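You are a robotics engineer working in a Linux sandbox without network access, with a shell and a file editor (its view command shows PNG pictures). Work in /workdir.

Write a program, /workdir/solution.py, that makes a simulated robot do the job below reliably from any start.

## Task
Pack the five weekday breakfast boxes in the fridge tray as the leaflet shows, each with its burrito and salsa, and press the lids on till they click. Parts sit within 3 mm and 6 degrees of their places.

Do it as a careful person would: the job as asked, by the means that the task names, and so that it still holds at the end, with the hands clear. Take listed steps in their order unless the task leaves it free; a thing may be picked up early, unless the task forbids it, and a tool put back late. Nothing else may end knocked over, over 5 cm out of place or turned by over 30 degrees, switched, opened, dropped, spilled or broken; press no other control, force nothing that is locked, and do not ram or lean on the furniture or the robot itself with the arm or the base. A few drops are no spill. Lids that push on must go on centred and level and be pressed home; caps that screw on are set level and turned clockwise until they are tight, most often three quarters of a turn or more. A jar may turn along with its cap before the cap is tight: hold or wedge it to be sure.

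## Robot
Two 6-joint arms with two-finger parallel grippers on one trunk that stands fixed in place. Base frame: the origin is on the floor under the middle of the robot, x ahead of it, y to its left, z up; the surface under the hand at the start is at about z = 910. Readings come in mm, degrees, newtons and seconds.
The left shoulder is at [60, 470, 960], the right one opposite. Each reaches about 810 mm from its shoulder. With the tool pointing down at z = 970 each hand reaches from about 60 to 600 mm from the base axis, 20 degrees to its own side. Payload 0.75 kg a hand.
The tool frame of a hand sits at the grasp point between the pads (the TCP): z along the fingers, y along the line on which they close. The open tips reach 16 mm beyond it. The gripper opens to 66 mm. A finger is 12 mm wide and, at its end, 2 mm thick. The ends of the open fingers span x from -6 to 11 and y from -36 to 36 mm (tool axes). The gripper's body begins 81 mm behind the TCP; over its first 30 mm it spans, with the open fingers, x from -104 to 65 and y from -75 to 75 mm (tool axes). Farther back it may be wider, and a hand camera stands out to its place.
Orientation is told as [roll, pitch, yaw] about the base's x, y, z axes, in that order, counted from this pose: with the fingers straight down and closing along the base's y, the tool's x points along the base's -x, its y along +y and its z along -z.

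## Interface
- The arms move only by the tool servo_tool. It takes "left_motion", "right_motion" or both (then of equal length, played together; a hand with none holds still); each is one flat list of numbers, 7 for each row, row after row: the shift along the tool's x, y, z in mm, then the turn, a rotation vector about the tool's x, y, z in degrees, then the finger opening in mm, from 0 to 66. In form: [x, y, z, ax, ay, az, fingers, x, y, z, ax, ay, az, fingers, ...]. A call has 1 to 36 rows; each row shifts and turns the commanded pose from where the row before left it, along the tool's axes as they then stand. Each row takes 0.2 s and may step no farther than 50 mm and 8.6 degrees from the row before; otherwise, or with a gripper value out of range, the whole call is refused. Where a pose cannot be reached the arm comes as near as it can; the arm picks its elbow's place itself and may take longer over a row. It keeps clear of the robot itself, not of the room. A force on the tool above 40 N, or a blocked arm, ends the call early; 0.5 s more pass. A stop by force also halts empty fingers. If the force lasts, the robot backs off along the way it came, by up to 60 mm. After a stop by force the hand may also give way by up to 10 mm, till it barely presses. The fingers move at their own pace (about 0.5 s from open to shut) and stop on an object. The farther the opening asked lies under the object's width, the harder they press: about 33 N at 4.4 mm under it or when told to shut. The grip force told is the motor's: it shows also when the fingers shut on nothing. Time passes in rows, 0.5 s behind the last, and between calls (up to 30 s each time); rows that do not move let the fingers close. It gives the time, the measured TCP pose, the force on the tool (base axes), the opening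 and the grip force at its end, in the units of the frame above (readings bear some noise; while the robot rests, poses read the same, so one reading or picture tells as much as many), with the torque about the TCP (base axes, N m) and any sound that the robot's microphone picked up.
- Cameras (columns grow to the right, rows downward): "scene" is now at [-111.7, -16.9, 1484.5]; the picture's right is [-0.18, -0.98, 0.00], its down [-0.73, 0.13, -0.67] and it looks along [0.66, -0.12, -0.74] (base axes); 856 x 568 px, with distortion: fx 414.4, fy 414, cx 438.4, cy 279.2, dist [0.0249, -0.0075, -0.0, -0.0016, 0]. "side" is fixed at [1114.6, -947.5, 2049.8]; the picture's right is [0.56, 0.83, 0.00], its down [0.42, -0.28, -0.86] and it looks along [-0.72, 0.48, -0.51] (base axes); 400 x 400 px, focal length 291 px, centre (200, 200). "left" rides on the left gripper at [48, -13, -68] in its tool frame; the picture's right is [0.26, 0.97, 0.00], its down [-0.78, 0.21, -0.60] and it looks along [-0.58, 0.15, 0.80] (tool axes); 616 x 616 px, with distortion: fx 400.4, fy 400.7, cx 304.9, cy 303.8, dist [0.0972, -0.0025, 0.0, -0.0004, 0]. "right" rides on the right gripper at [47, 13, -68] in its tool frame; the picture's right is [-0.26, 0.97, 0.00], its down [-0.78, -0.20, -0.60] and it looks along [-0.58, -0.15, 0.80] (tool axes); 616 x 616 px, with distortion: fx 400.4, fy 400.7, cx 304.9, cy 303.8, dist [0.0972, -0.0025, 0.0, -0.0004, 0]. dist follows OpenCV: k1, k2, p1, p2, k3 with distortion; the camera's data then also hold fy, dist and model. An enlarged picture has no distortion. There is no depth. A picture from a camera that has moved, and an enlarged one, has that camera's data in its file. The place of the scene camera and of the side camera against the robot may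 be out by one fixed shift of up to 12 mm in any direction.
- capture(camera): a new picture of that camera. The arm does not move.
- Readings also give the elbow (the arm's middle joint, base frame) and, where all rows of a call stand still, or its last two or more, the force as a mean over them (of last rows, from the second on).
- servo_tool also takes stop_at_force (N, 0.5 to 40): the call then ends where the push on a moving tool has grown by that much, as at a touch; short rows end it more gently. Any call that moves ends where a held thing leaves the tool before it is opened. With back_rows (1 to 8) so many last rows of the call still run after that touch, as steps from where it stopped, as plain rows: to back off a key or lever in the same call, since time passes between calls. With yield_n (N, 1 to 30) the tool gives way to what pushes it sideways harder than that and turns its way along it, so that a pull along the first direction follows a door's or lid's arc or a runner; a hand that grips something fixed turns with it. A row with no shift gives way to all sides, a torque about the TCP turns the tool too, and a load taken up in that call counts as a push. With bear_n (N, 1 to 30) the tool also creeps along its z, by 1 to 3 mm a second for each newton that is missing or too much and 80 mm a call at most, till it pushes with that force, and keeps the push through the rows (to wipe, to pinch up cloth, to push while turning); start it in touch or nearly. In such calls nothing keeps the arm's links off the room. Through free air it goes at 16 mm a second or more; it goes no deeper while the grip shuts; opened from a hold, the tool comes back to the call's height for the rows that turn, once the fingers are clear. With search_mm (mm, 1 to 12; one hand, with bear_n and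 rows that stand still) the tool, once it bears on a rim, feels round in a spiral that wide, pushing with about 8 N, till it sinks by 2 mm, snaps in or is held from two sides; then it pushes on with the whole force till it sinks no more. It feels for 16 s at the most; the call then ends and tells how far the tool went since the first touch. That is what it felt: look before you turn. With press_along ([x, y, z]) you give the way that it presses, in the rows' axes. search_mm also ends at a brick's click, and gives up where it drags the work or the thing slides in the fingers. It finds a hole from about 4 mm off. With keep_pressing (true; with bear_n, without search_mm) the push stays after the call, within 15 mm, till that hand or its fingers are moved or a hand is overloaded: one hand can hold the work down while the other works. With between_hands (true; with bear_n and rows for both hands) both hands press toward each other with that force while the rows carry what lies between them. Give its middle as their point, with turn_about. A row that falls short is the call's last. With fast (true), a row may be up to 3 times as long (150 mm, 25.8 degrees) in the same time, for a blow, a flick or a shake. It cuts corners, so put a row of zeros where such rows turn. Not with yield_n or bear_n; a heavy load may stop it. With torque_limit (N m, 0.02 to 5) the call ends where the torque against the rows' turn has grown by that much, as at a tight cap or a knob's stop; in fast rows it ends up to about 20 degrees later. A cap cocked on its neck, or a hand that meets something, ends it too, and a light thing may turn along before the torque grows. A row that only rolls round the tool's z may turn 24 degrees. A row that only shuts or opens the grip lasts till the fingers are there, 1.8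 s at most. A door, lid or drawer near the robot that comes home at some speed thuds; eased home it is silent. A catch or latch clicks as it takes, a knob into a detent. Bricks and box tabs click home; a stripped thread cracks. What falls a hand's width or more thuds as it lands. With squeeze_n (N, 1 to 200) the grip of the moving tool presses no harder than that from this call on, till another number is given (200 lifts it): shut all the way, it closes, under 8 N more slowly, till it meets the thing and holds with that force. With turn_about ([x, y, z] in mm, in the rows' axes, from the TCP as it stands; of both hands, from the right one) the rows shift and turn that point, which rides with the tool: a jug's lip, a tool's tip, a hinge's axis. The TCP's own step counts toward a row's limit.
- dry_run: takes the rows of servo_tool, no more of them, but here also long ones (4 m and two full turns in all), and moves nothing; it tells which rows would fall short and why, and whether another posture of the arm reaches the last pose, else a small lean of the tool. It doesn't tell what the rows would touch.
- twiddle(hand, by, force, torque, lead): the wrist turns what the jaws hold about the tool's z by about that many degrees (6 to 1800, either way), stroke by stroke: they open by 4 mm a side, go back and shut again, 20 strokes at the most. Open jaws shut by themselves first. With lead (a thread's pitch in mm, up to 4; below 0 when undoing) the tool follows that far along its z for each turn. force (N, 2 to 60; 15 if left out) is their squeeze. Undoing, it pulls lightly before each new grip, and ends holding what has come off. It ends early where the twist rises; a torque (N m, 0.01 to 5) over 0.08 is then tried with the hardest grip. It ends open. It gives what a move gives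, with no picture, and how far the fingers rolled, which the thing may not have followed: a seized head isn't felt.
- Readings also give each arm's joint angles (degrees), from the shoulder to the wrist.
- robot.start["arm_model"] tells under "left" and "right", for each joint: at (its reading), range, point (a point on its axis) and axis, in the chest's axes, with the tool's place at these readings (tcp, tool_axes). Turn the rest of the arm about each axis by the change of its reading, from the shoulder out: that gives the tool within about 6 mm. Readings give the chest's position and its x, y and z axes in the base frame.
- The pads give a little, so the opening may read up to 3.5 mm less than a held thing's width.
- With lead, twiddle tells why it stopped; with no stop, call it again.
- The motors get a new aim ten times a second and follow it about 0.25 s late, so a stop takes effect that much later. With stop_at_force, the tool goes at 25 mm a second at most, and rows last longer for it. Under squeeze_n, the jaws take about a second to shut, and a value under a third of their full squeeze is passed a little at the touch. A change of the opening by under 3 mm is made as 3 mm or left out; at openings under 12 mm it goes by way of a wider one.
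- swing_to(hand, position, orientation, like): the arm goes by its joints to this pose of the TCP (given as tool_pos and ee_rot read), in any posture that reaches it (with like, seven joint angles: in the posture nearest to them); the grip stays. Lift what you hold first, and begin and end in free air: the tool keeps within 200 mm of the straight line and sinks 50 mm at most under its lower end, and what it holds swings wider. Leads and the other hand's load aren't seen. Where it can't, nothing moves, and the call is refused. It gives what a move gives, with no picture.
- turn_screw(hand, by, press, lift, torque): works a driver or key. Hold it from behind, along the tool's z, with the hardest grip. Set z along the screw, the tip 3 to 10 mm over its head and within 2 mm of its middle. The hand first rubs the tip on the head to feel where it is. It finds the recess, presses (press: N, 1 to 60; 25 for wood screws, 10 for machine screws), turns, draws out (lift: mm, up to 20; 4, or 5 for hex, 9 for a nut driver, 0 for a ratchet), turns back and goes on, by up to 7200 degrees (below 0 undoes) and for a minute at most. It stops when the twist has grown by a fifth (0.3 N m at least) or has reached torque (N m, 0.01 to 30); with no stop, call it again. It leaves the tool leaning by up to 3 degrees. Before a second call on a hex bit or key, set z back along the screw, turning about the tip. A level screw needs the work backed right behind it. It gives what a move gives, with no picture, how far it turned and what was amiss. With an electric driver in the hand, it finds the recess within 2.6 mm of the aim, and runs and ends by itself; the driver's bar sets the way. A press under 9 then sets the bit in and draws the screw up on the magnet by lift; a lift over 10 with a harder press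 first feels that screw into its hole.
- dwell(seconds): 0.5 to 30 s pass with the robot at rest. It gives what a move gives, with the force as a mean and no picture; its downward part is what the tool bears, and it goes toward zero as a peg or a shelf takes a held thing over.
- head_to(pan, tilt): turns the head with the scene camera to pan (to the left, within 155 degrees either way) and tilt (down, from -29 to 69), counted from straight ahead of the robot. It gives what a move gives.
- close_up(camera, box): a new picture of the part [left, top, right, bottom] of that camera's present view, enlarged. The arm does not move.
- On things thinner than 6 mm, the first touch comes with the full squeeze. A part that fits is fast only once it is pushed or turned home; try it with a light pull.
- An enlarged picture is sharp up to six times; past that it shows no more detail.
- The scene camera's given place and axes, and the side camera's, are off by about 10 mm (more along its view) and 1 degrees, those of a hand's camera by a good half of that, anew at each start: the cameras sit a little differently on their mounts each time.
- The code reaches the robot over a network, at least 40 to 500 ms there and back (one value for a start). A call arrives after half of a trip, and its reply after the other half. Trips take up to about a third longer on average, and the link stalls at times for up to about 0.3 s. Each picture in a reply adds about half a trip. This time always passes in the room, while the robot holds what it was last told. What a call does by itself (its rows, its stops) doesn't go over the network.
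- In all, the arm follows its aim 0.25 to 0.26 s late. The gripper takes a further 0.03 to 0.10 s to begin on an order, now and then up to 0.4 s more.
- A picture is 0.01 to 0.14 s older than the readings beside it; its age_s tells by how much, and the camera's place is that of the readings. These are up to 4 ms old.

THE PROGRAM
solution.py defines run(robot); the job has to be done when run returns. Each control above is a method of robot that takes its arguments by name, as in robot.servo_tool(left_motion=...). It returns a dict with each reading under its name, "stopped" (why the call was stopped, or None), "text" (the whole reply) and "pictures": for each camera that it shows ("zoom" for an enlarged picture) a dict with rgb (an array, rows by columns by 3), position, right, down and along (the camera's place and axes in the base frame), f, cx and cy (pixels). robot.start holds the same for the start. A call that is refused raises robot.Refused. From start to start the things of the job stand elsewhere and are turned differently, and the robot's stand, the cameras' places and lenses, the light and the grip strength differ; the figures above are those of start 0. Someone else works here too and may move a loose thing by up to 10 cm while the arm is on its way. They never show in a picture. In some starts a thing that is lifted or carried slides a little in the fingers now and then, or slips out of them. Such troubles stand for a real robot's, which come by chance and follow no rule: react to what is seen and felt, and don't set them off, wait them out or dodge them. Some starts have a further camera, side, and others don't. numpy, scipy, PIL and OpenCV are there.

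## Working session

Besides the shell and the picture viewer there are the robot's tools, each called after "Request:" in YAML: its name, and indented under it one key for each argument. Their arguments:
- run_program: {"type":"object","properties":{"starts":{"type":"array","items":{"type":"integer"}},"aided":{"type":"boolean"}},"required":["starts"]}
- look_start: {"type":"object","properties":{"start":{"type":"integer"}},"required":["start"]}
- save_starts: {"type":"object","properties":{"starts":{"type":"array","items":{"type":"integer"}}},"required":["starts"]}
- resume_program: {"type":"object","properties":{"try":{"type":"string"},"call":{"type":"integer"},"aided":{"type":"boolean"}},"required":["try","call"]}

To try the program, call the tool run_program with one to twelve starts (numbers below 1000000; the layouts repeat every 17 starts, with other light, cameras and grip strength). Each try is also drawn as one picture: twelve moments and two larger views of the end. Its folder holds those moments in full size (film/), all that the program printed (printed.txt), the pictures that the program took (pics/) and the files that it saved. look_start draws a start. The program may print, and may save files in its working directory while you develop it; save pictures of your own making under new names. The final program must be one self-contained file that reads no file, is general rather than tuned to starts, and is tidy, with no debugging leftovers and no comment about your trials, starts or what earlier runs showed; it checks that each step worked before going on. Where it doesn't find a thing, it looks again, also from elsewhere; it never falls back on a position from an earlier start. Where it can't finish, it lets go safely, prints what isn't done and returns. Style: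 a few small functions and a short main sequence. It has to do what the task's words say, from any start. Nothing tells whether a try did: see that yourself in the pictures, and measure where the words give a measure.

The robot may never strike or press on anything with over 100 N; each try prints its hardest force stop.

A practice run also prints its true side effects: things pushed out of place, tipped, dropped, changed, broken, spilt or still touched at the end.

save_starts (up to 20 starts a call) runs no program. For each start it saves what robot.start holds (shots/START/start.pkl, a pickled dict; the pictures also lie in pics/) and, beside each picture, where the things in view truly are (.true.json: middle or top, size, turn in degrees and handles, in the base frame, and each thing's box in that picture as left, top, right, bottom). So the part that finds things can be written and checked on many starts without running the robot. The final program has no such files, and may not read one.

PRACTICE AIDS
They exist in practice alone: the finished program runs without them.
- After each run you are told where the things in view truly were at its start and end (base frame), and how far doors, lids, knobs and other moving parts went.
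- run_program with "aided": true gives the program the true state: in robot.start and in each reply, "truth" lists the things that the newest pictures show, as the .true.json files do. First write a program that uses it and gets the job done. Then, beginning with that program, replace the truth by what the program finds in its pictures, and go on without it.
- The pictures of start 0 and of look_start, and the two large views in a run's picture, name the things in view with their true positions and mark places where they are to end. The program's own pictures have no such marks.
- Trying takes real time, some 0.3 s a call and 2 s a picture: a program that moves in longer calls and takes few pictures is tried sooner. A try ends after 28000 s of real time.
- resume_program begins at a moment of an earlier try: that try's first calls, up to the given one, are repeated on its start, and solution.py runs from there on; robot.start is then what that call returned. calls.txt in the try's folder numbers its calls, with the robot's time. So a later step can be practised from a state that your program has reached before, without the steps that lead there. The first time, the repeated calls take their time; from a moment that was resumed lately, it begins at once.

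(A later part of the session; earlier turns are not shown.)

```bash
cd /workdir && cat p/d_world.py p/e_find.py
```

```text
# ---------------------------------------------------------------- what is known of arms and parts

MOUNT = {hand: pose([47.5, -12.6 * s, -67.9], Rotation.from_matrix(
    [[.2558 * s, -.776, -.5766], [.9667, .2053 * s, .1527 * s], [0, -.5965, .8026]]).as_matrix())
    for hand, s in SIDE.items()}
# An arm's errors, as standard deviations: of its joint readings, of its shoulder's place, of its
# camera's mount, and a passing error of its tool.
ARM_DOUBT = np.array([[1, .4, .5, 3, 2, 2], [4, 3, 1.5, .25, .25, .01], [4, 4, 4, .4, .4, .4],
                      [.5, .5, .5, .12, .12, .12]])
MODEL_DOUBT = np.array([.2, .2, .5, .25, .25, .1])
GRAIN = {'burrito': .7}       # the edge of its tape is soft


def resting(shift, yaw):
    """The doubt about a part that stands on something."""
    return np.array([shift, shift, .3, .2, .2, yaw])


class Part:
    def __init__(self, kind, hue, index):
        self.kind, self.hue, self.index = kind, hue, index
        self.base = None      # its pose when last set: in the room, or in the tool of the hand that holds it
        self.hand = None
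        self.last = None      # where it was when it went astray
        self.day = None       # the day whose place it fills
        self.clicked = False
        self.tries = 0        # how often it was set in its place, dragged or sought in vain
        self.failed = []      # the grasps that came to nothing since it was last carried

    def __str__(self):
        return f'{self.hue} {self.kind}'


class World:
    """A Kalman filter over the errors of both arms and the poses of all parts."""

    def __init__(self):
        names = [('tray', 'grey')] + [(kind, hue) for kind, hues in LEAFLET.items() for hue in hues]
        self.parts = [Part(kind, hue, 48 + 6 * i + np.arange(6)) for i, (kind, hue) in enumerate(names)]
        self.tray = self.parts[0]
        self.arm = dict(zip(SIDE, np.arange(48).reshape(2, 4, 6)))
        self.x = np.zeros(48 + 6 * len(names))
        self.P = np.diag(np.r_[ARM_DOUBT.flat, ARM_DOUBT.flat, np.ones(6 * len(names))] ** 2)
        self.last_q = {hand: np.zeros(6) for hand in SIDE}
        self.leaflet = (-260, 260)
        self.clicks = 0

    def known(self):
        return [part for part in self.parts if part.base is not None]

    def standing(self):
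        return [part for part in self.known() if part.hand is None]

    def filled(self, kind, day):
        return next((part for part in self.parts if (part.kind, part.day) == (kind, day)), None)

    def put(self, part, T, doubt, hand=None):
        part.base, part.hand = T, hand
        self.x[part.index] = self.P[part.index] = self.P[:, part.index] = 0
        self.loosen(part, doubt)

    def lose(self, part, near):
        part.last = pose([*near[:2, 3], TABLE])
        part.base = part.hand = part.day = None

    def loosen(self, part, doubt):
        """Allows for a move of the part: doubt is per axis, or a root of the covariance."""
        root = np.diag(doubt) if np.ndim(doubt) == 1 else doubt
        self.P[np.ix_(part.index, part.index)] += root @ root.T

    def pose(self, part):
        return part.base @ twist(self.x[part.index])

    def errors(self, hand):
        offsets, foot, _, passing = self.x[self.arm[hand]]
        return offsets, pose(shoulder(hand)) @ twist(foot) @ pose(-shoulder(hand)), twist(passing)

    def tool(self, hand, q):
        """Where the tool truly is when the joints read q."""
        offsets, foot, passing = self.errors(hand)
        return foot @ forward(hand, q + offsets) @ passing

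    def aim(self, hand, T):
        """What the joints read when the tool truly is at T."""
        offsets, foot, passing = self.errors(hand)
        return wrap(inverse(hand, inv(foot) @ T @ inv(passing)) - offsets)

    def wrist(self, hand, T):
        return wrist(hand, inv(self.errors(hand)[1]) @ T)

    def mount(self, hand):
        return MOUNT[hand] @ twist(self.x[self.arm[hand][2]])

    def camera(self, view):
        return self.tool(view.hand, view.q) @ self.mount(view.hand)

    def relative(self, view, part):
        """The pose of a part (None: the tool) in the camera's frame."""
        if part is None:
            return inv(self.mount(view.hand))
        return inv(self.mount(view.hand) if part.hand else self.camera(view)) @ self.pose(part)

    def jacobian(self, view, part):
        back, J = inv(self.relative(view, part)), np.zeros((6, len(self.x)))
        for i in np.r_[self.arm[view.hand].flat, part.index if part else []].astype(int):
            self.x[i] += 1e-3
            D = back @ self.relative(view, part) * 1e3
            self.x[i] -= 1e-3
            J[:, i] = *D[:3, 3], *np.degrees([D[2, 1], D[0, 2], D[1, 0]])
        return J

    def arrive(self, view):
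        """Lets the tool's passing error fade with the way that the arm has come."""
        passing = self.arm[view.hand][3]
        keep = np.exp(-norm(view.q - self.last_q[view.hand]) / 40)
        self.x[passing] *= keep
        self.P[passing] *= keep
        self.P[:, passing] *= keep
        self.P[passing, passing] += (1 - keep ** 2) * ARM_DOUBT[3] ** 2
        self.last_q[view.hand] = view.q

    def unhidden(self, view, part, edges, T):
        """Leaves out the edges that other parts hide."""
        points, keep = apply(T, edges[:, :3]), np.ones(len(edges), bool)
        if part.kind == 'box' and part.hand is None and self.pose(part)[2, 3] > TABLE + 3:
            keep = edges[:, 2] > 0
        for other in self.known():
            if other in (part, self.tray) or other.hand not in (None, view.hand):
                continue
            back = inv(self.relative(view, other))
            eye, ends = back[:3, 3], apply(back, points)
            high = np.add(SIZE[other.kind], [1, 1, 0])
            bounds = (np.array([high * [-1, -1, 0], high])[:, None] - eye) / (ends - eye + 1e-9)
            enter, leave = bounds.min(0).max(1), bounds.max(0).min(1)
            keep &= (enter > leave) | (enter > 1) | (leave < 0)
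        return edges[keep]

    def spread(self, view, part):
        """The covariance of the part's pose as this camera sees it."""
        J = self.jacobian(view, part)
        return J @ self.P @ J.T

    def fit(self, view, part):
        def model(T):
            if part is None:
                return finger_edges(view.opening)
            edges = part_edges(part.kind, part.hue, inv(T)[:3, 3])
            if part.kind == 'lid' and part.hand:      # it gives in the grip
                edges[:, 1] *= min(view.opening / 57.2, 1)
            return self.unhidden(view, part, edges, T)
        spread = self.spread(view, part) + np.diag(MODEL_DOUBT ** 2)
        return Fit(view, model, self.relative(view, part), spread, GRAIN.get(part and part.kind, 0))

    def absorb(self, view, part, fit):
        soften = inv(np.eye(6) + fit.information * MODEL_DOUBT ** 2)
        information, start = soften @ fit.information, self.x.copy()
        for _ in range(2):
            J = self.jacobian(view, part)
            surprise = untwist(inv(self.relative(view, part)) @ fit.T) + J @ (self.x - start)
            gain = self.P @ J.T @ inv(np.eye(6) + information @ J @ self.P @ J.T)
            self.x = start + gain @ (information @ surprise + soften @ fit.pull)
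        self.P = self.P - gain @ information @ J @ self.P
        self.P = (self.P + self.P.T) / 2


# ---------------------------------------------------------------- finding parts

HUE_RANGE = {'red': (-12, 13), 'orange': (14, 34), 'yellow': (37, 62), 'green': (105, 150), 'blue': (211, 232)}
# The coloured patch of each kind: half length, half width and the height at which to look for it.
PATCH = {'tray': (10.6, 29, 15), 'box': (83, 29, 18), 'burrito': (BAND, 21, 33), 'cup': (18, 18, 38),
         'lid': (86, 32, 14)}
LEANING = {'box': (4, 4), 'burrito': (1, 6), 'cup': (1, 1), 'lid': (3, 3)}     # roll and pitch on other things
CELL = 2.0
COUNTER = (255, 870)


def corners(kind):
    length, width, height = SIZE[kind]
    return np.array([(x, y, z) for x in (length, -length) for y in (width, -width) for z in (0, height)])


def colour_map(view, hue):
    angle, saturation, value = cv2.split(cv2.cvtColor(view.rgb, cv2.COLOR_RGB2HSV))
    if hue == 'clear':
        blueness = 8 * (view.rgb[..., 2] - view.rgb[..., 0]) / (view.rgb.mean(2) + 15)
        return np.where(saturation < .35, blueness, np.median(blueness[saturation < .35]))
    low, high = HUE_RANGE[hue]
    return ((saturation - .33) / .12).clip(0, 1) * ((angle - low) % 360 < high - low) * (value > 20)


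def patches(world, view, kind, hue, mask):
    """Where a patch of this kind and hue stands out in a plan view of the picture, best first."""
    length, width, height = PATCH[kind]
    camera, n = world.camera(view), 321
    axis = camera[:3, 2]
    centre = camera[:3, 3] + axis * (camera[2, 3] - TABLE - height) / max(-axis[2], .7)
    steps = (np.arange(n) - n // 2) * CELL
    grid = np.stack(np.broadcast_arrays(centre[0] + steps, centre[1] + steps[:, None], TABLE + height), -1)
    uv = view.project(apply(inv(camera), grid))
    seen = sample(mask, uv, cv2.INTER_NEAREST).astype(np.float32)
    plan = np.dstack([sample(colour_map(view, hue), uv) * seen, seen])
    if hue != 'clear' and plan[..., 0].sum() * CELL ** 2 < length * width:
        return []
    best, yaws = np.zeros((n, n), np.float32), np.zeros((n, n))
    for yaw in [0] if kind == 'cup' else range(0, 180, 5):
        M = cv2.getRotationMatrix2D((n // 2, n // 2), yaw, 1)
        turned = cv2.warpAffine(plan, M, (n, n))
        sizes = [tuple(2 * round((half + rim) / CELL) + 1 for half in (length, width)) for rim in (-1, 3, 11)]
        inner, gap, outer = [cv2.boxFilter(turned, -1, size, normalize=False) for size in sizes]
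        ring, share = outer - gap, inner[..., 1] / np.prod(sizes[0])
        score = (inner[..., 0] / (inner[..., 1] + 10) - ring[..., 0] / (ring[..., 1] + 10)) * share ** .5
        score = cv2.warpAffine(score * (share > .5), M, (n, n), flags=cv2.WARP_INVERSE_MAP | cv2.INTER_LINEAR)
        yaws[score > best], best = yaw, np.maximum(score, best)
    found, best = [], best * (grid[..., 0] > COUNTER[0])
    while best.max() > .3 and len(found) < 6:
        at = np.unravel_index(best.argmax(), best.shape)
        found.append(pose([*grid[at][:2], TABLE], turn(2, yaws[at])))
        local = abs(apply(inv(found[-1]), grid))
        best[(local[..., 0] < length + 15) & (local[..., 1] < width + 15)] = 0
    return found


def tray_guesses(world, view, mask):
    """Tray poses from pairs of day labels."""
    labels = [(day, T[:3, 3]) for day, hue in enumerate(LEAFLET['box'])
              for T in patches(world, view, 'tray', hue, mask)[:2]]
    for first, a in labels:
        for second, b in labels:
            if second > first and abs(norm(a - b) / (second - first) / PITCH - 1) < .1:
                R = turn(2, np.degrees(np.arctan2(*(a - b)[1::-1])) - 90)
                middle = [np.mean(LABELS), (2 - (first + second) / 2) * PITCH, 0]
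                yield pose((a + b) / 2 - R @ middle, R), resting(4, 4)


def foil(view, fit):
    """How much both ends of a supposed burrito look like crinkled foil."""
    x, y = np.meshgrid(np.arange(25, 44, 1.5), np.arange(-13, 14, 1.5))
    scores = []
    for s in (1, -1):
        uv = view.project(apply(fit.T, np.stack([s * x, y, 21 + np.sqrt(21 ** 2 - y * y)], -1)))
        if view.shows(uv.reshape(-1, 2)).mean() > .9:
            rgb = sample(view.rgb, uv)
            grey = rgb.min(2) > .6 * rgb.max(2)
            scores.append((abs(np.diff(np.log(rgb.mean(2) + 15), axis=1)) * grey[:, 1:]).mean())
    return min(scores, default=0)


def saturation(view, fit):
    """How strongly coloured the inside of a supposed lid is."""
    uv = view.project(apply(fit.T, hull_points('lid') * [.8, .6, 0] + [0, 0, 14]))
    rgb = sample(view.rgb, uv[None, view.shows(uv)])[0] + 5
    return np.median(1 - rgb.min(1) / rgb.max(1))


def merit(view, part, fit):
    """How well a fit shows this part; zero if it does not."""
    if fit.match < .72 or fit.share < (.25 if part.kind == 'tray' else .55):
        return 0
    if part.kind == 'burrito':
        return fit.match + 5 * foil(view, fit)
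    if part.kind == 'lid' and saturation(view, fit) > .3:
        return 0
    if part.kind in ('box', 'lid'):
        divider = fit.edges[:, 9:].min(1) > 0
        sides = [fit.good[(fit.edges[:, axis] == s) & ~divider] for axis in (6, 7) for s in (1, -1)]
        shown = [side.mean() for side in sides if len(side) >= 6]
        if len(shown) < 3 or min(shown) < .4 or (part.kind == 'box' and fit.good[divider].sum() < 7):
            return 0
    return fit.good.sum()


def adopt(world, view, part, guesses):
    """Takes the best of some guessed poses as the part's, if the picture bears it out and no like part is there."""
    best = (0,)
    for T, doubt in guesses:
        world.put(part, T, doubt)
        fit = world.fit(view, part)
        best = max(best, (merit(view, part, fit), T, doubt, fit), key=lambda entry: entry[0])
    part.base = None
    if best[0]:
        world.put(part, best[1], best[2] + resting(100, 30))
        world.absorb(view, part, best[3])
        if any(other is not part and other.kind == part.kind and norm((world.pose(other) - world.pose(part))[:2, 3]) < 25
               for other in world.standing()):
            part.base = None


def part_guesses(world, view, kind, T):
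    """Poses for a patch at T, with their doubts: on the counter, or, if it has fallen there, on other things."""
    eye = world.camera(view)[:3, 3]
    for height, yaw in product((0, 7, 15, 26, 37, 48), {'box': (0, 180), 'burrito': (0, 90)}.get(kind, (0,))):
        shift = (eye - T[:3, 3]) * [1, 1, 0] * height / (eye[2] - TABLE - PATCH[kind][2]) + [0, 0, height]
        guess = pose(shift) @ T @ pose([0, 0, 0], turn(2, yaw))
        tops = [world.pose(other)[2, 3] + SIZE[other.kind][2] - TABLE for other in beneath(world, kind, guess, -2.5)]
        if height == 0:
            yield guess, resting(4, 4)
        elif height < max(tops, default=0) + 5:
            yield guess, np.array([4, 4, 4, *LEANING[kind], 4])


def unexplained(world, view, kind, hue):
    """A mask of the picture without the known things that look like this part."""
    mask = view.free.copy()
    for other in world.known():
        if other.hand not in (None, view.hand):
            continue
        T = world.relative(view, other)
        if other.hue == hue or other.hand or kind in ('tray', 'lid'):
            view.hide(mask, apply(T, corners(other.kind)), 0)
        elif other is world.tray:
            y = (2 - LEAFLET['box'].index(hue)) * PITCH
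            view.hide(mask, apply(T, np.array(list(product(LABELS, (y - 29, y + 29), [15])))), 2)
    return mask


def discover(world, view):
    """Looks in a picture for the parts whose place is unknown."""
    if world.tray.base is None:
        adopt(world, view, world.tray, tray_guesses(world, view, unexplained(world, view, 'tray', None)))
    for kind, hue in dict.fromkeys((part.kind, part.hue) for part in world.parts[1:] if part.base is None):
        if kind == 'lid' and world.tray.base is None:         # its empty pockets look like lids
            continue
        for T in patches(world, view, kind, hue, unexplained(world, view, kind, hue)):
            missing = [p for p in world.parts if (p.kind, p.hue) == (kind, hue) and p.base is None]
            if missing:
                adopt(world, view, missing[0], list(part_guesses(world, view, kind, T)))


def track(world, view, part, leeway=None):
    """Updates a part from a picture, allowing for a move by leeway; gives the fit, None if too little shows."""
    uv = view.project(apply(world.relative(view, part), corners(part.kind)))
    if (uv.max(0) < 0).any() or (uv.min(0) > 616).any():
        return None
    fit = world.fit(view, part)
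    if fit.seen < 20:
        return None
    if fit.match < .8 and leeway is not None:
        before = world.P.copy()
        world.loosen(part, leeway)
        moved = world.fit(view, part)
        if moved.match > max(.78, fit.match + .15) and moved.share > (.15 if part.hand else .4):
            fit = moved
        else:
            world.P = before
    if fit.match > (.75 if part.hand else .6):
        world.absorb(view, part, fit)
    elif fit.match < .4 and fit.share > .6 and leeway is not None and not part.hand:
        world.lose(part, world.pose(part))
    return fit


def observe(world, view):
    """Updates the world from one picture, and gives the fits of the standing parts that it shows."""
    world.arrive(view)
    if np.trace(world.spread(view, None)[:3, :3]) > .3:
        fit = world.fit(view, None)
        if fit.match > .85:
            world.absorb(view, None, fit)
    view.hide_fingers(world.relative(view, None))
    fits = {part: track(world, view, part, resting(6, 4) if part.day is None and part is not world.tray else None)
            for part in world.standing() if part.day is None or part.kind == 'box'}
    discover(world, view)
    return {part: fit for part, fit in fits.items() if fit and fit.match > .6}
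```

```bash
cd /workdir && cat p/f_plan.py
```

```text
# ---------------------------------------------------------------- planning grasps

TIP = np.array([2.5, 0, 16.2])            # the middle between the fingertips, in the tool's frame
REACH = 602.5                             # from the shoulder to the wrist, just short of a straight arm
LOWEST, HIGHEST = np.array([-170, -98, 10, -168, 14, -172]), np.array([170, 64, 165, 168, 121, 172])
OPEN = 66.0
TILTS = (-28, -15, 0, 10, 20, 28, 35, 41, 46, 51, 55)
WIDTH = {'box': 57, 'burrito': 41, 'cup': 42.5, 'lid': 57.5}   # between the fingers
DROP = {'burrito': 4.5}                   # let go this high: the fingers don't fit between it and its box
SEAT = {'box': (0, 0, 0), 'burrito': (25.5, 0, 2.5), 'cup': (-56.5, 0, 2.5), 'lid': (0, 0, 26.5)}   # in a box
SYMMETRY = {'box': [0], 'burrito': [0, 180], 'cup': range(0, 360, 10), 'lid': [0, 180]}
BODY = np.array([(x, y, z) for x in (-35, 35) for y in range(-75, 76, 25) for z in (-81, -110)]
                + [(x, y, z) for x, z in ((65, -62), (65, -85), (45, -55), (-65, -100), (-83, -97), (-101, -94),
                                          (-110, -117)) for y in (-24, 0, 24)]
                + [(x, y, z) for x in (-38, 38) for y in (-35, 35) for z in (-150, -200, -240)], float)


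@cache
def hand_points(opening):
    """Points on the hand, and the clearance that each should keep."""
    fingers = [(x, s * (opening / 2 + y), TIP[2] - d) for d in (0, 3, 6, 9, 12, 16, 20, 25, 32, 42, 56, 75)
               for x in (-2.3 - .36 * d, 7.4 + .2 * d) for y in (.1 * d, 2.3 + .43 * min(d, 50)) for s in (1, -1)]
    points = np.vstack([fingers, BODY])
    return points, np.minimum(.05 * (TIP[2] - points[:, 2]), 5)


def distance(kind, points):
    """How far points in a part's frame lie outside the part."""
    length, width, height = SIZE[kind]
    x, y, z = np.moveaxis(points, -1, 0)
    side = np.hypot(x, y) - width if kind == 'cup' else np.maximum(abs(x) - length, abs(y) - width)
    if kind != 'box':
        return np.maximum(side + 3.5 * (kind == 'lid') * (z > 10), z - height)
    wall = np.maximum(abs(side + 1 + .09 * (height - z).clip(0)) - 1, z - height)
    divider = np.maximum(np.maximum(abs(x - DIVIDER) - 1.5, z - 28), side)
    return np.minimum(np.minimum(wall, divider), np.maximum(side, z - 3))


def leaflet_span(world):
    """Between which y of the tray's frame the leaflet can stand, given the parts beside it."""
    right, left = -260, 260
    for part in world.standing():
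        points = apply(inv(world.pose(world.tray)) @ world.pose(part), hull_points(part.kind))
        for y in points[points[:, 0] > 115, 1]:
            right, left = (right, min(left, y - 8)) if y > 0 else (max(right, y + 8), left)
    return right, left


def room_distance(world, points):
    """How far points keep from the counter, the wall, the upper arms and the leaflet that leans behind the tray."""
    tray = pose([545, 0, TABLE]) if world.tray.base is None else world.pose(world.tray)
    x, y, z = np.moveaxis(apply(inv(tray), points), -1, 0)
    leaflet = np.maximum(np.maximum((108 + .3 * z - x) * .95, z - 320),
                         np.maximum(y - world.leaflet[1], world.leaflet[0] - y))
    upper_arms = norm(abs(points[..., :2]) - shoulder('left')[:2], axis=-1) - 95
    return np.min([leaflet, z, COUNTER[1] - points[..., 0], upper_arms], 0)


def clearance(world, points, skip=()):
    """The distance of each point from the nearest thing in the room."""
    least = room_distance(world, points)
    for part in world.standing():
        T = world.pose(part)
        near = (points[..., 2] < T[2, 3] + 70) & (abs(points[..., :2] - T[:2, 3]).max(-1) < max(SIZE[part.kind]) + 50)
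        if part not in skip and near.any():
            least[near] = np.minimum(least[near], distance(part.kind, apply(inv(T), points[near])))
    return least


def hull_points(kind):
    """Points round the underside of a part."""
    length, width, _ = SIZE[kind]
    return np.array([(x, y, 0) for x in np.linspace(-length, length, 9) for y in (-width, 0, width)])


class Grasp:
    """A way to hold a part: T is the tool's pose in the part's frame."""

    def __init__(self, hand, x, y, lowest, yaw, tilt, width, cost, spin=0, way=None):
        R = attitude(yaw, tilt) @ turn(2, spin)
        tip = np.array([x, y, lowest + abs(R[2]) @ [4.85, width / 2, 0]])
        self.T = pose(tip - R @ TIP, R)
        droop = 3 * (0 < width < 10) * np.sign(tip @ R[:, 1])      # a box sags from a wall that is pinched
        self.sag = twist(np.r_[tip, droop * np.cross(R[:, 1], [0, 0, 1])]) @ pose(-tip)
        self.hand, self.width, self.way = hand, width, way
        self.opening = min(width + (18 if width < 10 else 14), OPEN)
        self.cost = cost + (8 - tilt / 10 if tilt < 0 else (abs(tilt - 30) / 20) ** 2)


@cache
def grasps(kind):
    pinches = [(x, y * np.sign(yaw), z, yaw, 3, z / 4 + (y < 0)) for x in (-81, DIVIDER, 81) for yaw in (90, -90)
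               for y, z in ((0, 20), (10, 20), (0, 23), (0, 26), (-8, 26)) if x != DIVIDER or z == 20]
    pinches += [(x, y, 22, yaw, 3, 7) for x in (-56, 56) for y in (-28, 28) for yaw in (0, 180)]
    spots = {'box': [(x, 0, 18, yaw, WIDTH[kind], (x / 60) ** 2) for x in range(-60, 61, 15) for yaw in (0, 180)] + pinches,
             'burrito': [(x, 0, 25, 0, WIDTH[kind], cost) for x, cost in ((3, 0), (-7, 1.5), (-16, 5))],
             'cup': [(0, 0, 31.5, 0, WIDTH[kind], 0)],
             'lid': [(x, 0, 13, skew, WIDTH[kind], (x / 40) ** 2 + abs(skew))
                     for x in (-60, -45, -30, 45, 60) for skew in (0, -4, 4)]}[kind]
    options = [Grasp(hand, x, y, z, yaw, tilt, width, cost)
               for hand in SIDE for x, y, z, yaw, width, cost in spots for tilt in TILTS]
    return [grasp for grasp in options if distance(kind, apply(grasp.T, hand_points(grasp.opening)[0])).min() > .9]


@cache
def wedges():
    """Ways to take a burrito out of a box: the fingers wedge in beside it and push it to the middle."""
    options = [Grasp(hand, 3, y, 25.5, 0, tilt, WIDTH['burrito'], abs(y) / 5)
               for hand, y, tilt in product(SIDE, np.arange(-4.5, 5, 1.5), TILTS)]
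    for grasp in options:
        grasp.opening = 44
    return options


@cache
def presses():
    """Ways to set the shut fingertips on the middle of a lid, the more upright the better."""
    return [Grasp(hand, 0, 0, SIZE['lid'][2], yaw, tilt, 0, tilt / 20)
            for hand in SIDE for yaw in range(0, 180, 10) for tilt in TILTS if tilt >= 0]


@cache
def rakes():
    """Ways to draw a lid nearer: hooked behind its far edge, or, farther off, pushed at its end by one finger."""
    options = []
    for hand, s in product(SIDE, (1, -1)):
        for tilt, over, skew in product((45, 50, 55, 59, 62), (9, 16), range(-40, 41, 10)):
            depth = (over - 2.5) * np.tan(np.radians(79 - tilt))
            options.append(Grasp(hand, 58 * s, 28.4 + over, 28 - depth, skew - 90, -tilt, 0,
                                 abs(skew) / 20 - min(depth, 7), way=(0, -90, 0)))
        options += [Grasp(hand, 62 * s, -8, 14, skew - 90, -tilt, OPEN - 3, 8 + abs(skew) / 10, 28 * s, (-50 * s, -42, 0))
                    for tilt in (55, 60, 64) for skew in (-10, 0, 10)]
    return [rake for rake in options if distance('lid', apply(rake.T, hand_points(rake.width + 3)[0])).min() > -1.5]


@cache
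def tugs():
    """Ways to draw a box nearer by a wall, with the hand laid lower than a carry allows."""
    walls = [(x, 0, yaw) for x in (-81, 81) for yaw in (90, -90)]
    walls += [(x, y, 90 - np.sign(x) * 90) for x in (-58, 58) for y in (-28, 28)]
    options = [Grasp(hand, x, y, z, yaw + skew, -tilt, 3, z / 4 + abs(skew) / 5, way=turn(2, yaw) @ [75, 0, 2])
               for x, y, yaw in walls for hand, z, tilt, skew in product(SIDE, (23, 26), (45, 52, 58, 63), (0, -12, 12))]
    return [tug for tug in options if distance('box', apply(tug.T, hand_points(tug.opening)[0])).min() > .9]


def strain(world, hand, tools):
    """What it costs an arm to bring its tool to these poses; infinite if it can't."""
    q = world.aim(hand, tools)
    w = world.wrist(hand, tools)
    spare = REACH - norm(w, axis=-1)
    play = np.minimum(q - LOWEST, HIGHEST - q).min(-1)
    able = (spare > 0) & (play > 0) & (norm(w[..., :2], axis=-1) > 190)
    cost = 16 * np.exp(-abs(spare) / 7) + 3 * np.exp(-abs(spare) / 20) + 2 * np.exp(-abs(play) / 3)
    return np.where(able, cost, np.inf)


class Spot:
    """A place for a part, with the cost of each grasp there. picking: the fingers open wide there."""

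    def __init__(self, world, part, T, options, picking, cost=0):
        self.world, self.part, self.T, self.options, self.picking = world, part, T, options, picking
        self.variants = T @ pose([0, 0, 0], turn(2, np.array(SYMMETRY[part.kind])))
        self.tools = self.variants[:, None] @ np.array([grasp.T if picking else inv(grasp.sag) @ grasp.T for grasp in options])
        self.costs, self.checked = np.full(self.tools.shape[:2], float(cost)), False
        for hand in SIDE:
            own = np.array([grasp.hand == hand for grasp in options])
            liftable = world.aim(hand, raised(self.tools[:, own], 100))[..., 4] < HIGHEST[4] + 2
            self.costs[:, own] += np.where(liftable, strain(world, hand, self.tools[:, own]), np.inf)

    def check(self):
        """Adds the cost of coming near other things."""
        openings = np.array([grasp.opening if self.picking else grasp.width + 3 for grasp in self.options])
        for opening in set(openings):
            which = np.isfinite(self.costs) & (openings == opening)
            points, margin = hand_points(opening)
            points = apply(raised(self.tools[which], 0 if self.picking else DROP.get(self.part.kind, 0)), points)
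            slack = (clearance(self.world, points, [self.part]) - margin).min(1)
            self.costs[which] += np.where(slack > -1, 2 * np.exp(-slack.clip(-1) / 2), np.inf)
        self.checked = True
        return self

    def tool(self, index):
        return self.tools[self.costs[:, index].argmin(), index]


def beneath(world, kind, T, room):
    """The standing things that, seen from above, come nearer than room to a part at T."""
    points = apply(T, hull_points(kind))
    return [other for other in world.standing()
            if distance(other.kind, apply(inv(world.pose(other)), points) * [1, 1, 0]).min() < room]


def is_free(world, part, T):
    points = apply(T, hull_points(part.kind) + [0, 0, 11])
    allowed = {part, world.tray} if T[2, 3] > TABLE + 1 else {part}
    inside = points[:, 0].min() > COUNTER[0] + 8 and abs(points[:, 1]).max() < 530
    return inside and room_distance(world, points).min() > 10 and allowed.issuperset(beneath(world, part.kind, T, 10))


def stages(world, part):
    """Free places where a part can be set down for a new grasp: on the counter, a box also on the tray."""
    step = {'box': 30, 'burrito': 30, 'cup': 360, 'lid': 15}[part.kind]
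    yaws = range(0, 360 if part.kind == 'box' else 180, step)
    side = np.sign(world.pose(part)[1, 3]) if part.hand is None else SIDE[part.hand]
    places = [(x, y) for x in (310, 350, 385) for y in range(-120, 121, 40)]
    places += [(x, side * y) for x in (360, 440, 520, 600) for y in (280, 360, 440)]
    poses = [pose([x, y, TABLE], turn(2, yaw)) for x, y in places for yaw in yaws]
    if part.kind == 'box':
        poses += [world.pose(world.tray) @ pose([x, y, 15], turn(2, s * yaw))
                  for yaw, rows in ((90, (-40, -10)), (60, (-10,)), (120, (-10,))) for s in (1, -1)
                  for x in rows for y in np.arange(-3, 4) * PITCH / 2 if yaw == 90 or y % PITCH == 0]
    return [T for T in poses if is_free(world, part, T)]


def plan(world, part, goal, legs=4):
    """The cheapest way to the goal in up to so many carries: its cost, first grasp and first two spots."""
    boxed = any(other.kind == 'box' and world.pose(part)[2, 3] < world.pose(other)[2, 3] + 12
                for other in beneath(world, part.kind, world.pose(part), -2.5))
    options = wedges() if part.kind == 'burrito' and boxed else grasps(part.kind)
    fees = np.array([grasp.cost + (10, 13, 20, np.inf)[part.failed.count(grasp)] for grasp in options])
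    start = Spot(world, part, world.pose(part), options, True).check()
    end = Spot(world, part, goal, options, False).check()
    held, final = start.costs.min(0) + fees, end.costs.min(0)
    if np.isinf(held.min() + final.min()):
        return np.inf, None, None, None
    direct = held + final
    if direct.min() < 22:
        return direct.min(), options[direct.argmin()], start, end
    spots = [Spot(world, part, T, options, True) for T in stages(world, part)]
    while True:
        table = np.array([spot.costs.min(0) for spot in spots] + [final + np.inf])
        best, reached, trail = (direct.min(), [direct.argmin()], []), held, []
        for _ in range(legs - 1):
            came_by = (reached + table).argmin(1)
            onward = (reached + table).min(1)[:, None] + table + fees
            trail.append((onward.argmin(0), came_by))
            reached = onward.min(0)
            if (reached + final).min() < best[0]:
                best = ((reached + final).min(), [(reached + final).argmin()], [])
                for left_from, grasp_before in reversed(trail):
                    best[2].insert(0, spots[left_from[best[1][0]]])
                    best[1].insert(0, grasp_before[left_from[best[1][0]]])
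        unchecked = [spot for spot in best[2] if not spot.checked]
        if not unchecked:
            return best[0], options[best[1][0]], start, (best[2] + [end])[0]
        for spot in unchecked:
            spot.check()


def seats(world, kind, day):
    """Where a part belongs on this day, going by the tray's pocket and by the box that stands in it."""
    pocket = world.pose(world.tray) @ pose([8.3, (2 - day) * PITCH, 6])
    box = pocket if kind == 'box' else world.pose(world.filled('box', day))
    return [T @ pose(SEAT[kind]) for T in (box if kind == 'lid' else pocket, box)]


def goal_pose(world, kind, day):
    return between(*seats(world, kind, day), .5)
```

```bash
cd /workdir && cat p/g_move.py p/h_look.py
```

```text
# ---------------------------------------------------------------- moving an arm

GIVE = np.array([.2, .15, .09, .3, .3, .3])          # how far each joint yields, in degrees per N m
FRICTION = np.array([.15, .17, .12, .2, .17, .22])    # how far each trails its command, unloaded
MOST = np.array([.3, .5, 2, .4, 1, .5])               # the largest miss that is put down to such lag
ENDS = np.array([(-174, -103, 14, -174, -104, -174.5), (174, 69, 177, 174, 124.8, 174.5)])     # of the joints
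TUCKED = np.array([0, 0, 92, 0, 70, 0])
SAFE = TABLE + 80                                    # nothing on the counter stands as high as this


def torques(hand, q, push):
    """The joints' load from the arm's weight, and from pushing on something with the tool."""
    T, axes, points = chain(hand, q)
    elbow, centre, z = points[2], points[3], T[:3, 2]
    masses = [(.8, .3 * points[1] + .7 * elbow, 2), (.73, .35 * elbow + .65 * centre, 3), (.12, centre + 50 * z, 5),
              (.85, centre + 115 * z - 12 * T[:3, 0], 6)]
    loads = [(at, [0, 0, -9.81 * mass], count) for mass, at, count in masses] + [(T[:3, 3], -np.asarray(push), 6)]
    return sum((axes * np.cross(at - points, force)).sum(1) * (np.arange(6) < count) for at, force, count in loads) / 1e3


def eased(count):
    return (1 - np.cos(np.pi * np.arange(1, count + 1) / count)) / 2


def between(A, B, share):
    R = cv2.Rodrigues(np.radians(untwist(inv(A) @ B)[3:]) * share)[0]
    return pose(A[:3, 3] + share * (B[:3, 3] - A[:3, 3]), A[:3, :3] @ R)


def fewest_moves(J, miss, exact):
    """Joint changes that undo a miss; each joint that moves brings an error of its own, so few do."""
    best = (np.inf,)
    for use in product((0, 1), (1,), *[(0, 1)] * 4):
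        A = J * use
        step = np.linalg.solve(A.T @ A + np.eye(6) / 2, exact * use / 2 - A.T @ miss)
        cost = norm(miss + J @ step) ** 2 + np.dot(use, [1.2, 0, 1.2, .4, .3, .2]) + norm(step - exact) ** 2 / 2
        if sum(use) > 1 and cost < best[0]:
            best = (cost, step * [1, abs(step[1]) > .4, 1, 1, 1, 1])
    return best[1]


class Trouble(Exception):
    """A step did not go as planned."""


class Arm:
    """Drives one arm by true tool poses, making up for its sag and for the friction in its joints."""

    def __init__(self, robot, world, hand):
        self.robot, self.world, self.hand = robot, world, hand
        self.reply, self.q = robot.start, joints(robot.start, hand)
        self.sent = None                  # the commanded pose; None while it is not known
        self.opening, self.view = OPEN, None
        self.origin = None                # the pose at which the load was taken up
        self.trim = np.zeros((2, 6))      # the lag that the model misses, for each sense and joint

    def call(self, name, **arguments):
        try:
            reply = getattr(self.robot, name)(**arguments)
        except self.robot.Refused as refusal:
            raise Trouble(refusal) from None
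        self.world.clicks += any(sound in reply['text'] for sound in ('snap', 'click'))
        if name != 'capture':
            self.reply, self.q = reply, joints(reply, self.hand)
        return reply

    def read(self, name):
        return self.reply[f'{self.hand}_{name}']

    def pose(self):
        return self.world.tool(self.hand, self.q)

    def load(self):
        return next((part for part in self.world.known() if part.hand == self.hand), None)

    def command(self, q, sense=0, push=(0, 0, 0)):
        """The angles to ask for to bring the joints to q, moving in these senses (0: staying put)."""
        load = torques(self.hand, q, push)
        trim = (self.trim[0] * (1 - sense) + self.trim[1] * (1 + sense)) / 2
        return (q - GIVE * load + sense * (FRICTION + .075 * abs(load)) + trim).clip(*ENDS)

    def swing(self, q):
        """Commands these joint angles outright, which makes the commanded pose known."""
        T = forward(self.hand, q)
        self.call('swing_to', hand=self.hand, position=T[:3, 3].tolist(), like=np.insert(q, 2, 0).tolist(),
                  orientation=Rotation.from_matrix(T[:3, :3] @ DOWN).as_euler('xyz', degrees=True).tolist())
        self.sent = T

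    def send(self, commands, **options):
        """Commands these joint angles one after the other (None: the same again)."""
        if self.sent is None:
            self.call('servo_tool', **{self.hand + '_motion': [*25 * self.pose()[2, :3], 0, 0, 0, self.opening]})
            self.swing(self.command(self.q))
        rows = []
        for q in commands:
            T = self.sent if q is None else forward(self.hand, q)
            step = untwist(inv(self.sent) @ T)
            count = int(max(norm(step[:3]) / 48, norm(step[3:]) / 8.3)) + 1
            way = [self.sent] + [between(self.sent, T, k / count) for k in range(1, count + 1)]
            rows += [[*untwist(inv(A) @ B), self.opening] for A, B in zip(way, way[1:])]
            self.sent = T
        for chunk in np.array_split(rows, (len(rows) + 35) // 36):
            reply = self.call('servo_tool', **{self.hand + '_motion': chunk.ravel().tolist()}, **options)
            if reply['stopped'] or 'out of reach' in reply['text']:
                self.sent = None
                raise Trouble(reply['stopped'] or f'the {self.hand} arm fell short')

    def follow(self, path, learn=.2, push=(0, 0, 0)):
        """Moves through joint readings and ends with the joints at ease; learns how they trail."""
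        commands, last, sense = [], self.q.copy(), np.zeros(6, int)
        for q in path:
            moving = abs(q - last) > .02
            sense[moving], last[moving] = np.sign(q - last)[moving], q[moving]
            commands.append(self.command(q, sense, push))
        self.send(commands + [commands[-1]] * 2 + [self.command(path[-1], 0, push)])
        share = np.where(sense, learn * np.array([1 - sense / 3, 1 + sense / 3]) * .75, .8)
        self.trim = (self.trim + share * (path[-1] - self.q).clip(-MOST, MOST)).clip(-1.5 * MOST, 1.5 * MOST)

    def probes(self):
        """The points, in the tool's frame, whose places matter most."""
        part = self.load()
        if part is None:
            return TIP + np.array([(0, 0, 0), (0, 35, 0), (0, -35, 0), (0, 0, 0)])
        length = SIZE[part.kind][0]
        return apply(self.world.pose(part), np.array([(length, 0, 0), (-length, 0, 0), (0, 30, 0), (0, -30, 0)]))

    def misses(self, q, T):
        """How far the probes lie, at joint readings q, from their places at T."""
        return apply(self.world.tool(self.hand, q), self.probes()) - apply(T, self.probes())

    def levelled(self, T, height=0):
        """The joint readings once the shoulder alone has brought the tool to this height over T."""
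        q, radius = self.q.copy(), norm((apply(T, self.probes()).mean(0) - shoulder(self.hand))[:2])
        for _ in range(4):
            q[1] += np.degrees((self.misses(q, T)[:, 2].mean() - height) / radius)
        return q

    def hover(self, T, height):
        """The pose to which the shoulder alone lifts the tool from T."""
        radius = norm((T[:3, 3] - shoulder(self.hand))[:2])
        return self.world.tool(self.hand, self.world.aim(self.hand, T) - [0, np.degrees(height / radius), 0, 0, 0, 0])

    def astray(self, T):
        """By how much the shoulder alone would miss T."""
        return norm(self.misses(self.levelled(T), T) * [1, 1, .5], axis=1).max()

    def settle(self, T, tolerance=.8):
        """Sets the other joints so that the shoulder alone can lower the tool to T; gives the error left."""
        for attempt in range(8):
            error = self.astray(T)
            if error > 40:
                raise Trouble(f'the {self.hand} hand is far off its way')
            if error < tolerance + .1 * attempt or attempt == 7:
                return error
            q = self.levelled(T)
            miss = self.misses(q, T)
            J = np.array([(self.misses(q + e, T) - miss).ravel() for e in np.eye(6)]).T
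            self.follow([self.q + fewest_moves(J, miss.ravel(), self.world.aim(self.hand, T) - q)], .6)

    def stroke(self, T, height=0, tolerance=np.inf):
        """Moves the shoulder alone to a height over T; gives the error in height that is left."""
        errors = []
        for attempt in range(4):
            way = self.levelled(T, height) - self.q
            self.follow(self.q + eased(int(abs(way[1]) / .7) + 1)[:, None] * way, .5 * (tolerance < 5))
            errors.append(self.misses(self.q, T)[:, 2].mean() - height)
            blocked = attempt and min(errors[-2:]) > 3.5 and errors[-2] - errors[-1] < 1.5
            if blocked or abs(errors[-1]) < tolerance + .6 * attempt:
                break
        return errors[-1]

    def bear(self, force):
        """Pushes straight down on what the tool touches, swelling to this force and fading again."""
        light, full = [self.command(self.q, 0, (0, 0, -push)) for push in (force / 2, force)]
        self.send([light, full] + [None] * 4 + [light, self.command(self.q)])

    def within_reach(self, T, most=np.inf):
        """The pose, drawn level toward the shoulder if it lies too far, though by no more than most."""
        w = self.world.wrist(self.hand, T)
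        short = max(norm(w[:2]) - np.sqrt(max((REACH + .5) ** 2 - w[2] ** 2, 0)), 0)
        if short > most:
            raise Trouble(f'the {self.hand} arm does not reach far enough')
        return pose([*(-short * w[:2] / norm(w[:2])), 0]) @ T

    def straight(self, A, B, step):
        count = int(max(norm(B[:3, 3] - A[:3, 3]), 4 * norm(untwist(inv(A) @ B)[3:])) / step * 1.5) + 1
        return [self.within_reach(between(A, B, share)) for share in eased(count)]

    def points(self):
        """Points on the hand, and under its load as low as that may slide, in the tool's frame."""
        part, points = self.load(), hand_points(OPEN)[0]
        if part is None:
            return points
        return np.vstack([points, apply(self.world.pose(part), hull_points(part.kind) - [0, 0, SIZE[part.kind][0] / 4])])

    def above(self, T):
        """The pose, lifted until the hand and its load pass over everything."""
        return self.within_reach(raised(T, max(SAFE - apply(T, self.points())[:, 2].min(), 0)))

    def arcs(self, A, B):
        """Ways from A to B round the shoulder that keep a load nearly level, the plainest first."""
        ends = []
        for T in (A, B):
            w = wrist(self.hand, T)
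            angles = Rotation.from_matrix(T[:3, :3] @ np.diag([1, -1, -1])).as_euler('ZXY', degrees=True)
            ends.append(np.r_[np.degrees(np.arctan2(w[1], w[0])), norm(w[:2]), w[2], angles])
        start, change = ends[0], ends[1] - ends[0]
        short = wrap(change[3])
        for draw, change[3] in product((0, 50, 110), (short, short - 360 * np.sign(short))):
            share = eased(int(max(norm(A[:3, 3] - B[:3, 3]) / 28, abs(change[3]) / 5.5, draw / 10, 4)) + 1)
            azimuth, radius, z, yaw, roll, pitch = (start + share[:, None] * change).T
            R = attitude(yaw, -pitch, roll)
            w = turn(2, azimuth)[:, :, 0] * (radius - draw * np.sin(np.pi * share))[:, None] + z[:, None] * [0, 0, 1]
            yield pose(shoulder(self.hand) + w + HAND * R[:, :, 2], R)

    def detours(self, A, B):
        """Ways from A to B joint by joint, with the arm drawn in more and more."""
        ends = self.world.aim(self.hand, np.array([A, B]))
        for share in (0, .25, .5, .75, 1):
            stops = [ends[0], *(ends + share * (TUCKED - ends) * [0, 1, 1, 1, 1, 0]), ends[1]]
            yield [self.world.tool(self.hand, a + part * (b - a)) for a, b in zip(stops, stops[1:])
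                   for part in eased(int(abs((b - a) / [2.5, 3, 4, 5, 5, 6]).max()) + 1)]

    def travel(self, T):
        """Goes up, over everything and down to T."""
        here = self.pose()
        A, B, points = self.above(here), self.above(T), self.points()
        needed = min(room_distance(self.world, apply(np.array([A, B]), points)).min() - 2, 12)
        for route in (*self.arcs(A, B), *self.detours(A, B)):
            route = np.array([A] + [self.above(stop) for stop in route])
            q = self.world.aim(self.hand, route)
            excess = np.maximum(LOWEST - q, q - HIGHEST).clip(0)
            if (excess < excess[0] + 2.5).all() and abs(np.diff(q, axis=0)).max() < 35 \
                    and room_distance(self.world, apply(route, points)).min() > needed:
                self.trim *= .5
                way = [*self.straight(here, A, 22), *route[1:], *self.straight(B, T, 22)]
                return self.follow(self.world.aim(self.hand, np.array(way)))
        raise Trouble(f'the {self.hand} arm has no clear way')

    def fingers(self, opening, **options):
        self.opening = opening
        self.send([None] * 2, **options)

    def look(self):
        lens = self.call('capture', camera=self.hand)['pictures'][self.hand]
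        if norm(lens['position'] - (forward(self.hand, self.q) @ MOUNT[self.hand])[:3, 3]) > 1.8:
            self.call('dwell', seconds=2)     # the arm was still creeping
            lens = self.call('capture', camera=self.hand)['pictures'][self.hand]
        self.view = View(lens, self.reply, self.hand)
        return observe(self.world, self.view)


# ---------------------------------------------------------------- looking round

# Where each camera goes to look down on the counter: x, y on the hand's own side, z, yaw and tilt.
SURVEY = [(480, 70, 1190, -20, 40), (330, 40, 1200, -35, 30), (320, 280, 1250, -10, 30), (500, 330, 1270, 10, 38),
          (640, 380, 1260, 15, 49), (520, 520, 1270, 30, 38), (330, 500, 1250, 35, 28), (650, 480, 1190, -25, 54),
          (450, 430, 1220, -60, 30), (530, 240, 1240, -50, 40), (360, 150, 1200, -80, 28), (300, 380, 1200, -50, 25)]


def vantage(hand, x, y, z, yaw, tilt):
    """The tool's pose that puts its camera at x, y, z."""
    R = attitude(yaw, tilt)
    return pose([x, y, z] - R @ MOUNT[hand][:3, 3], R)


def look_from(arm, x, y, z, yaw, tilt):
    s = SIDE[arm.hand]
    arm.opening = OPEN
    arm.travel(vantage(arm.hand, x, s * y, z, s * yaw, tilt))
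    return arm.look()


def park(arm):
    """Takes the hand to its own side, out of the other's way."""
    s = SIDE[arm.hand]
    if s * arm.pose()[1, 3] < 380 or arm.pose()[2, 3] < 1100:
        arm.travel(vantage(arm.hand, 380, s * 440, 1230, -np.sign(arm.q[5]) * s * 30, 25))


def take_turn(arms, hand):
    for other in arms.values():
        if other.hand != hand:
            park(other)
    with suppress(Trouble):               # letting go under load shifts the commanded pose unannounced
        arms[hand].swing(arms[hand].command(arms[hand].q))
    return arms[hand]


def inspect(arm, T, height=230):
    """Looks down on a place from about this height, with as little a turn of the arm as will do."""
    world, hand = arm.world, arm.hand
    yaw, tilt, back = np.meshgrid(np.arange(-180, 180, 10), np.arange(15, 56, 5), np.arange(0, 161, 40))
    R = attitude(yaw.ravel(), tilt.ravel())
    toward = (shoulder(hand) - T[:3, 3]) * [1, 1, 0]
    eye = T[:3, 3] + [0, 0, height] + back.reshape(-1, 1) * toward / norm(toward)
    tools = pose(eye - R @ MOUNT[hand][:3, 3], R)
    seen = apply(inv(tools @ MOUNT[hand]), T[None, :3, 3])[:, 0]
    astray = norm(seen[:, :2] / seen[:, 2:] - [0, .2], axis=1)
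    cost = strain(world, hand, tools) + 12 * astray + back.ravel() / 30
    cost += abs(world.aim(hand, tools) - arm.q).max(1) / 25
    cost[room_distance(world, apply(tools, arm.points())).min(1) < 12] = np.inf
    arm.travel(tools[cost.argmin()])
    if arm.opening < OPEN:
        arm.fingers(OPEN)
    return arm.look()


def survey(arms, wanted):
    """Looks round with both hands until the wanted parts are found; False if some stay missing."""
    for views in (SURVEY[:7], SURVEY[7:]):
        for hand in SIDE:
            for view in views:
                if all(part.base is not None for part in wanted):
                    return True
                look_from(take_turn(arms, hand), *view)
    return all(part.base is not None for part in wanted)


def seek(arms, part):
    """Looks for a part from several sides where it was last, and then everywhere."""
    for aside, height in ((0, 290), (70, 220), (-70, 220)):
        if part.base is None and part.last is not None:
            arm = take_turn(arms, 'left' if part.last[1, 3] > 0 else 'right')
            inspect(arm, pose([0, aside, 0]) @ part.last, height)
    return survey(arms, [part])
```

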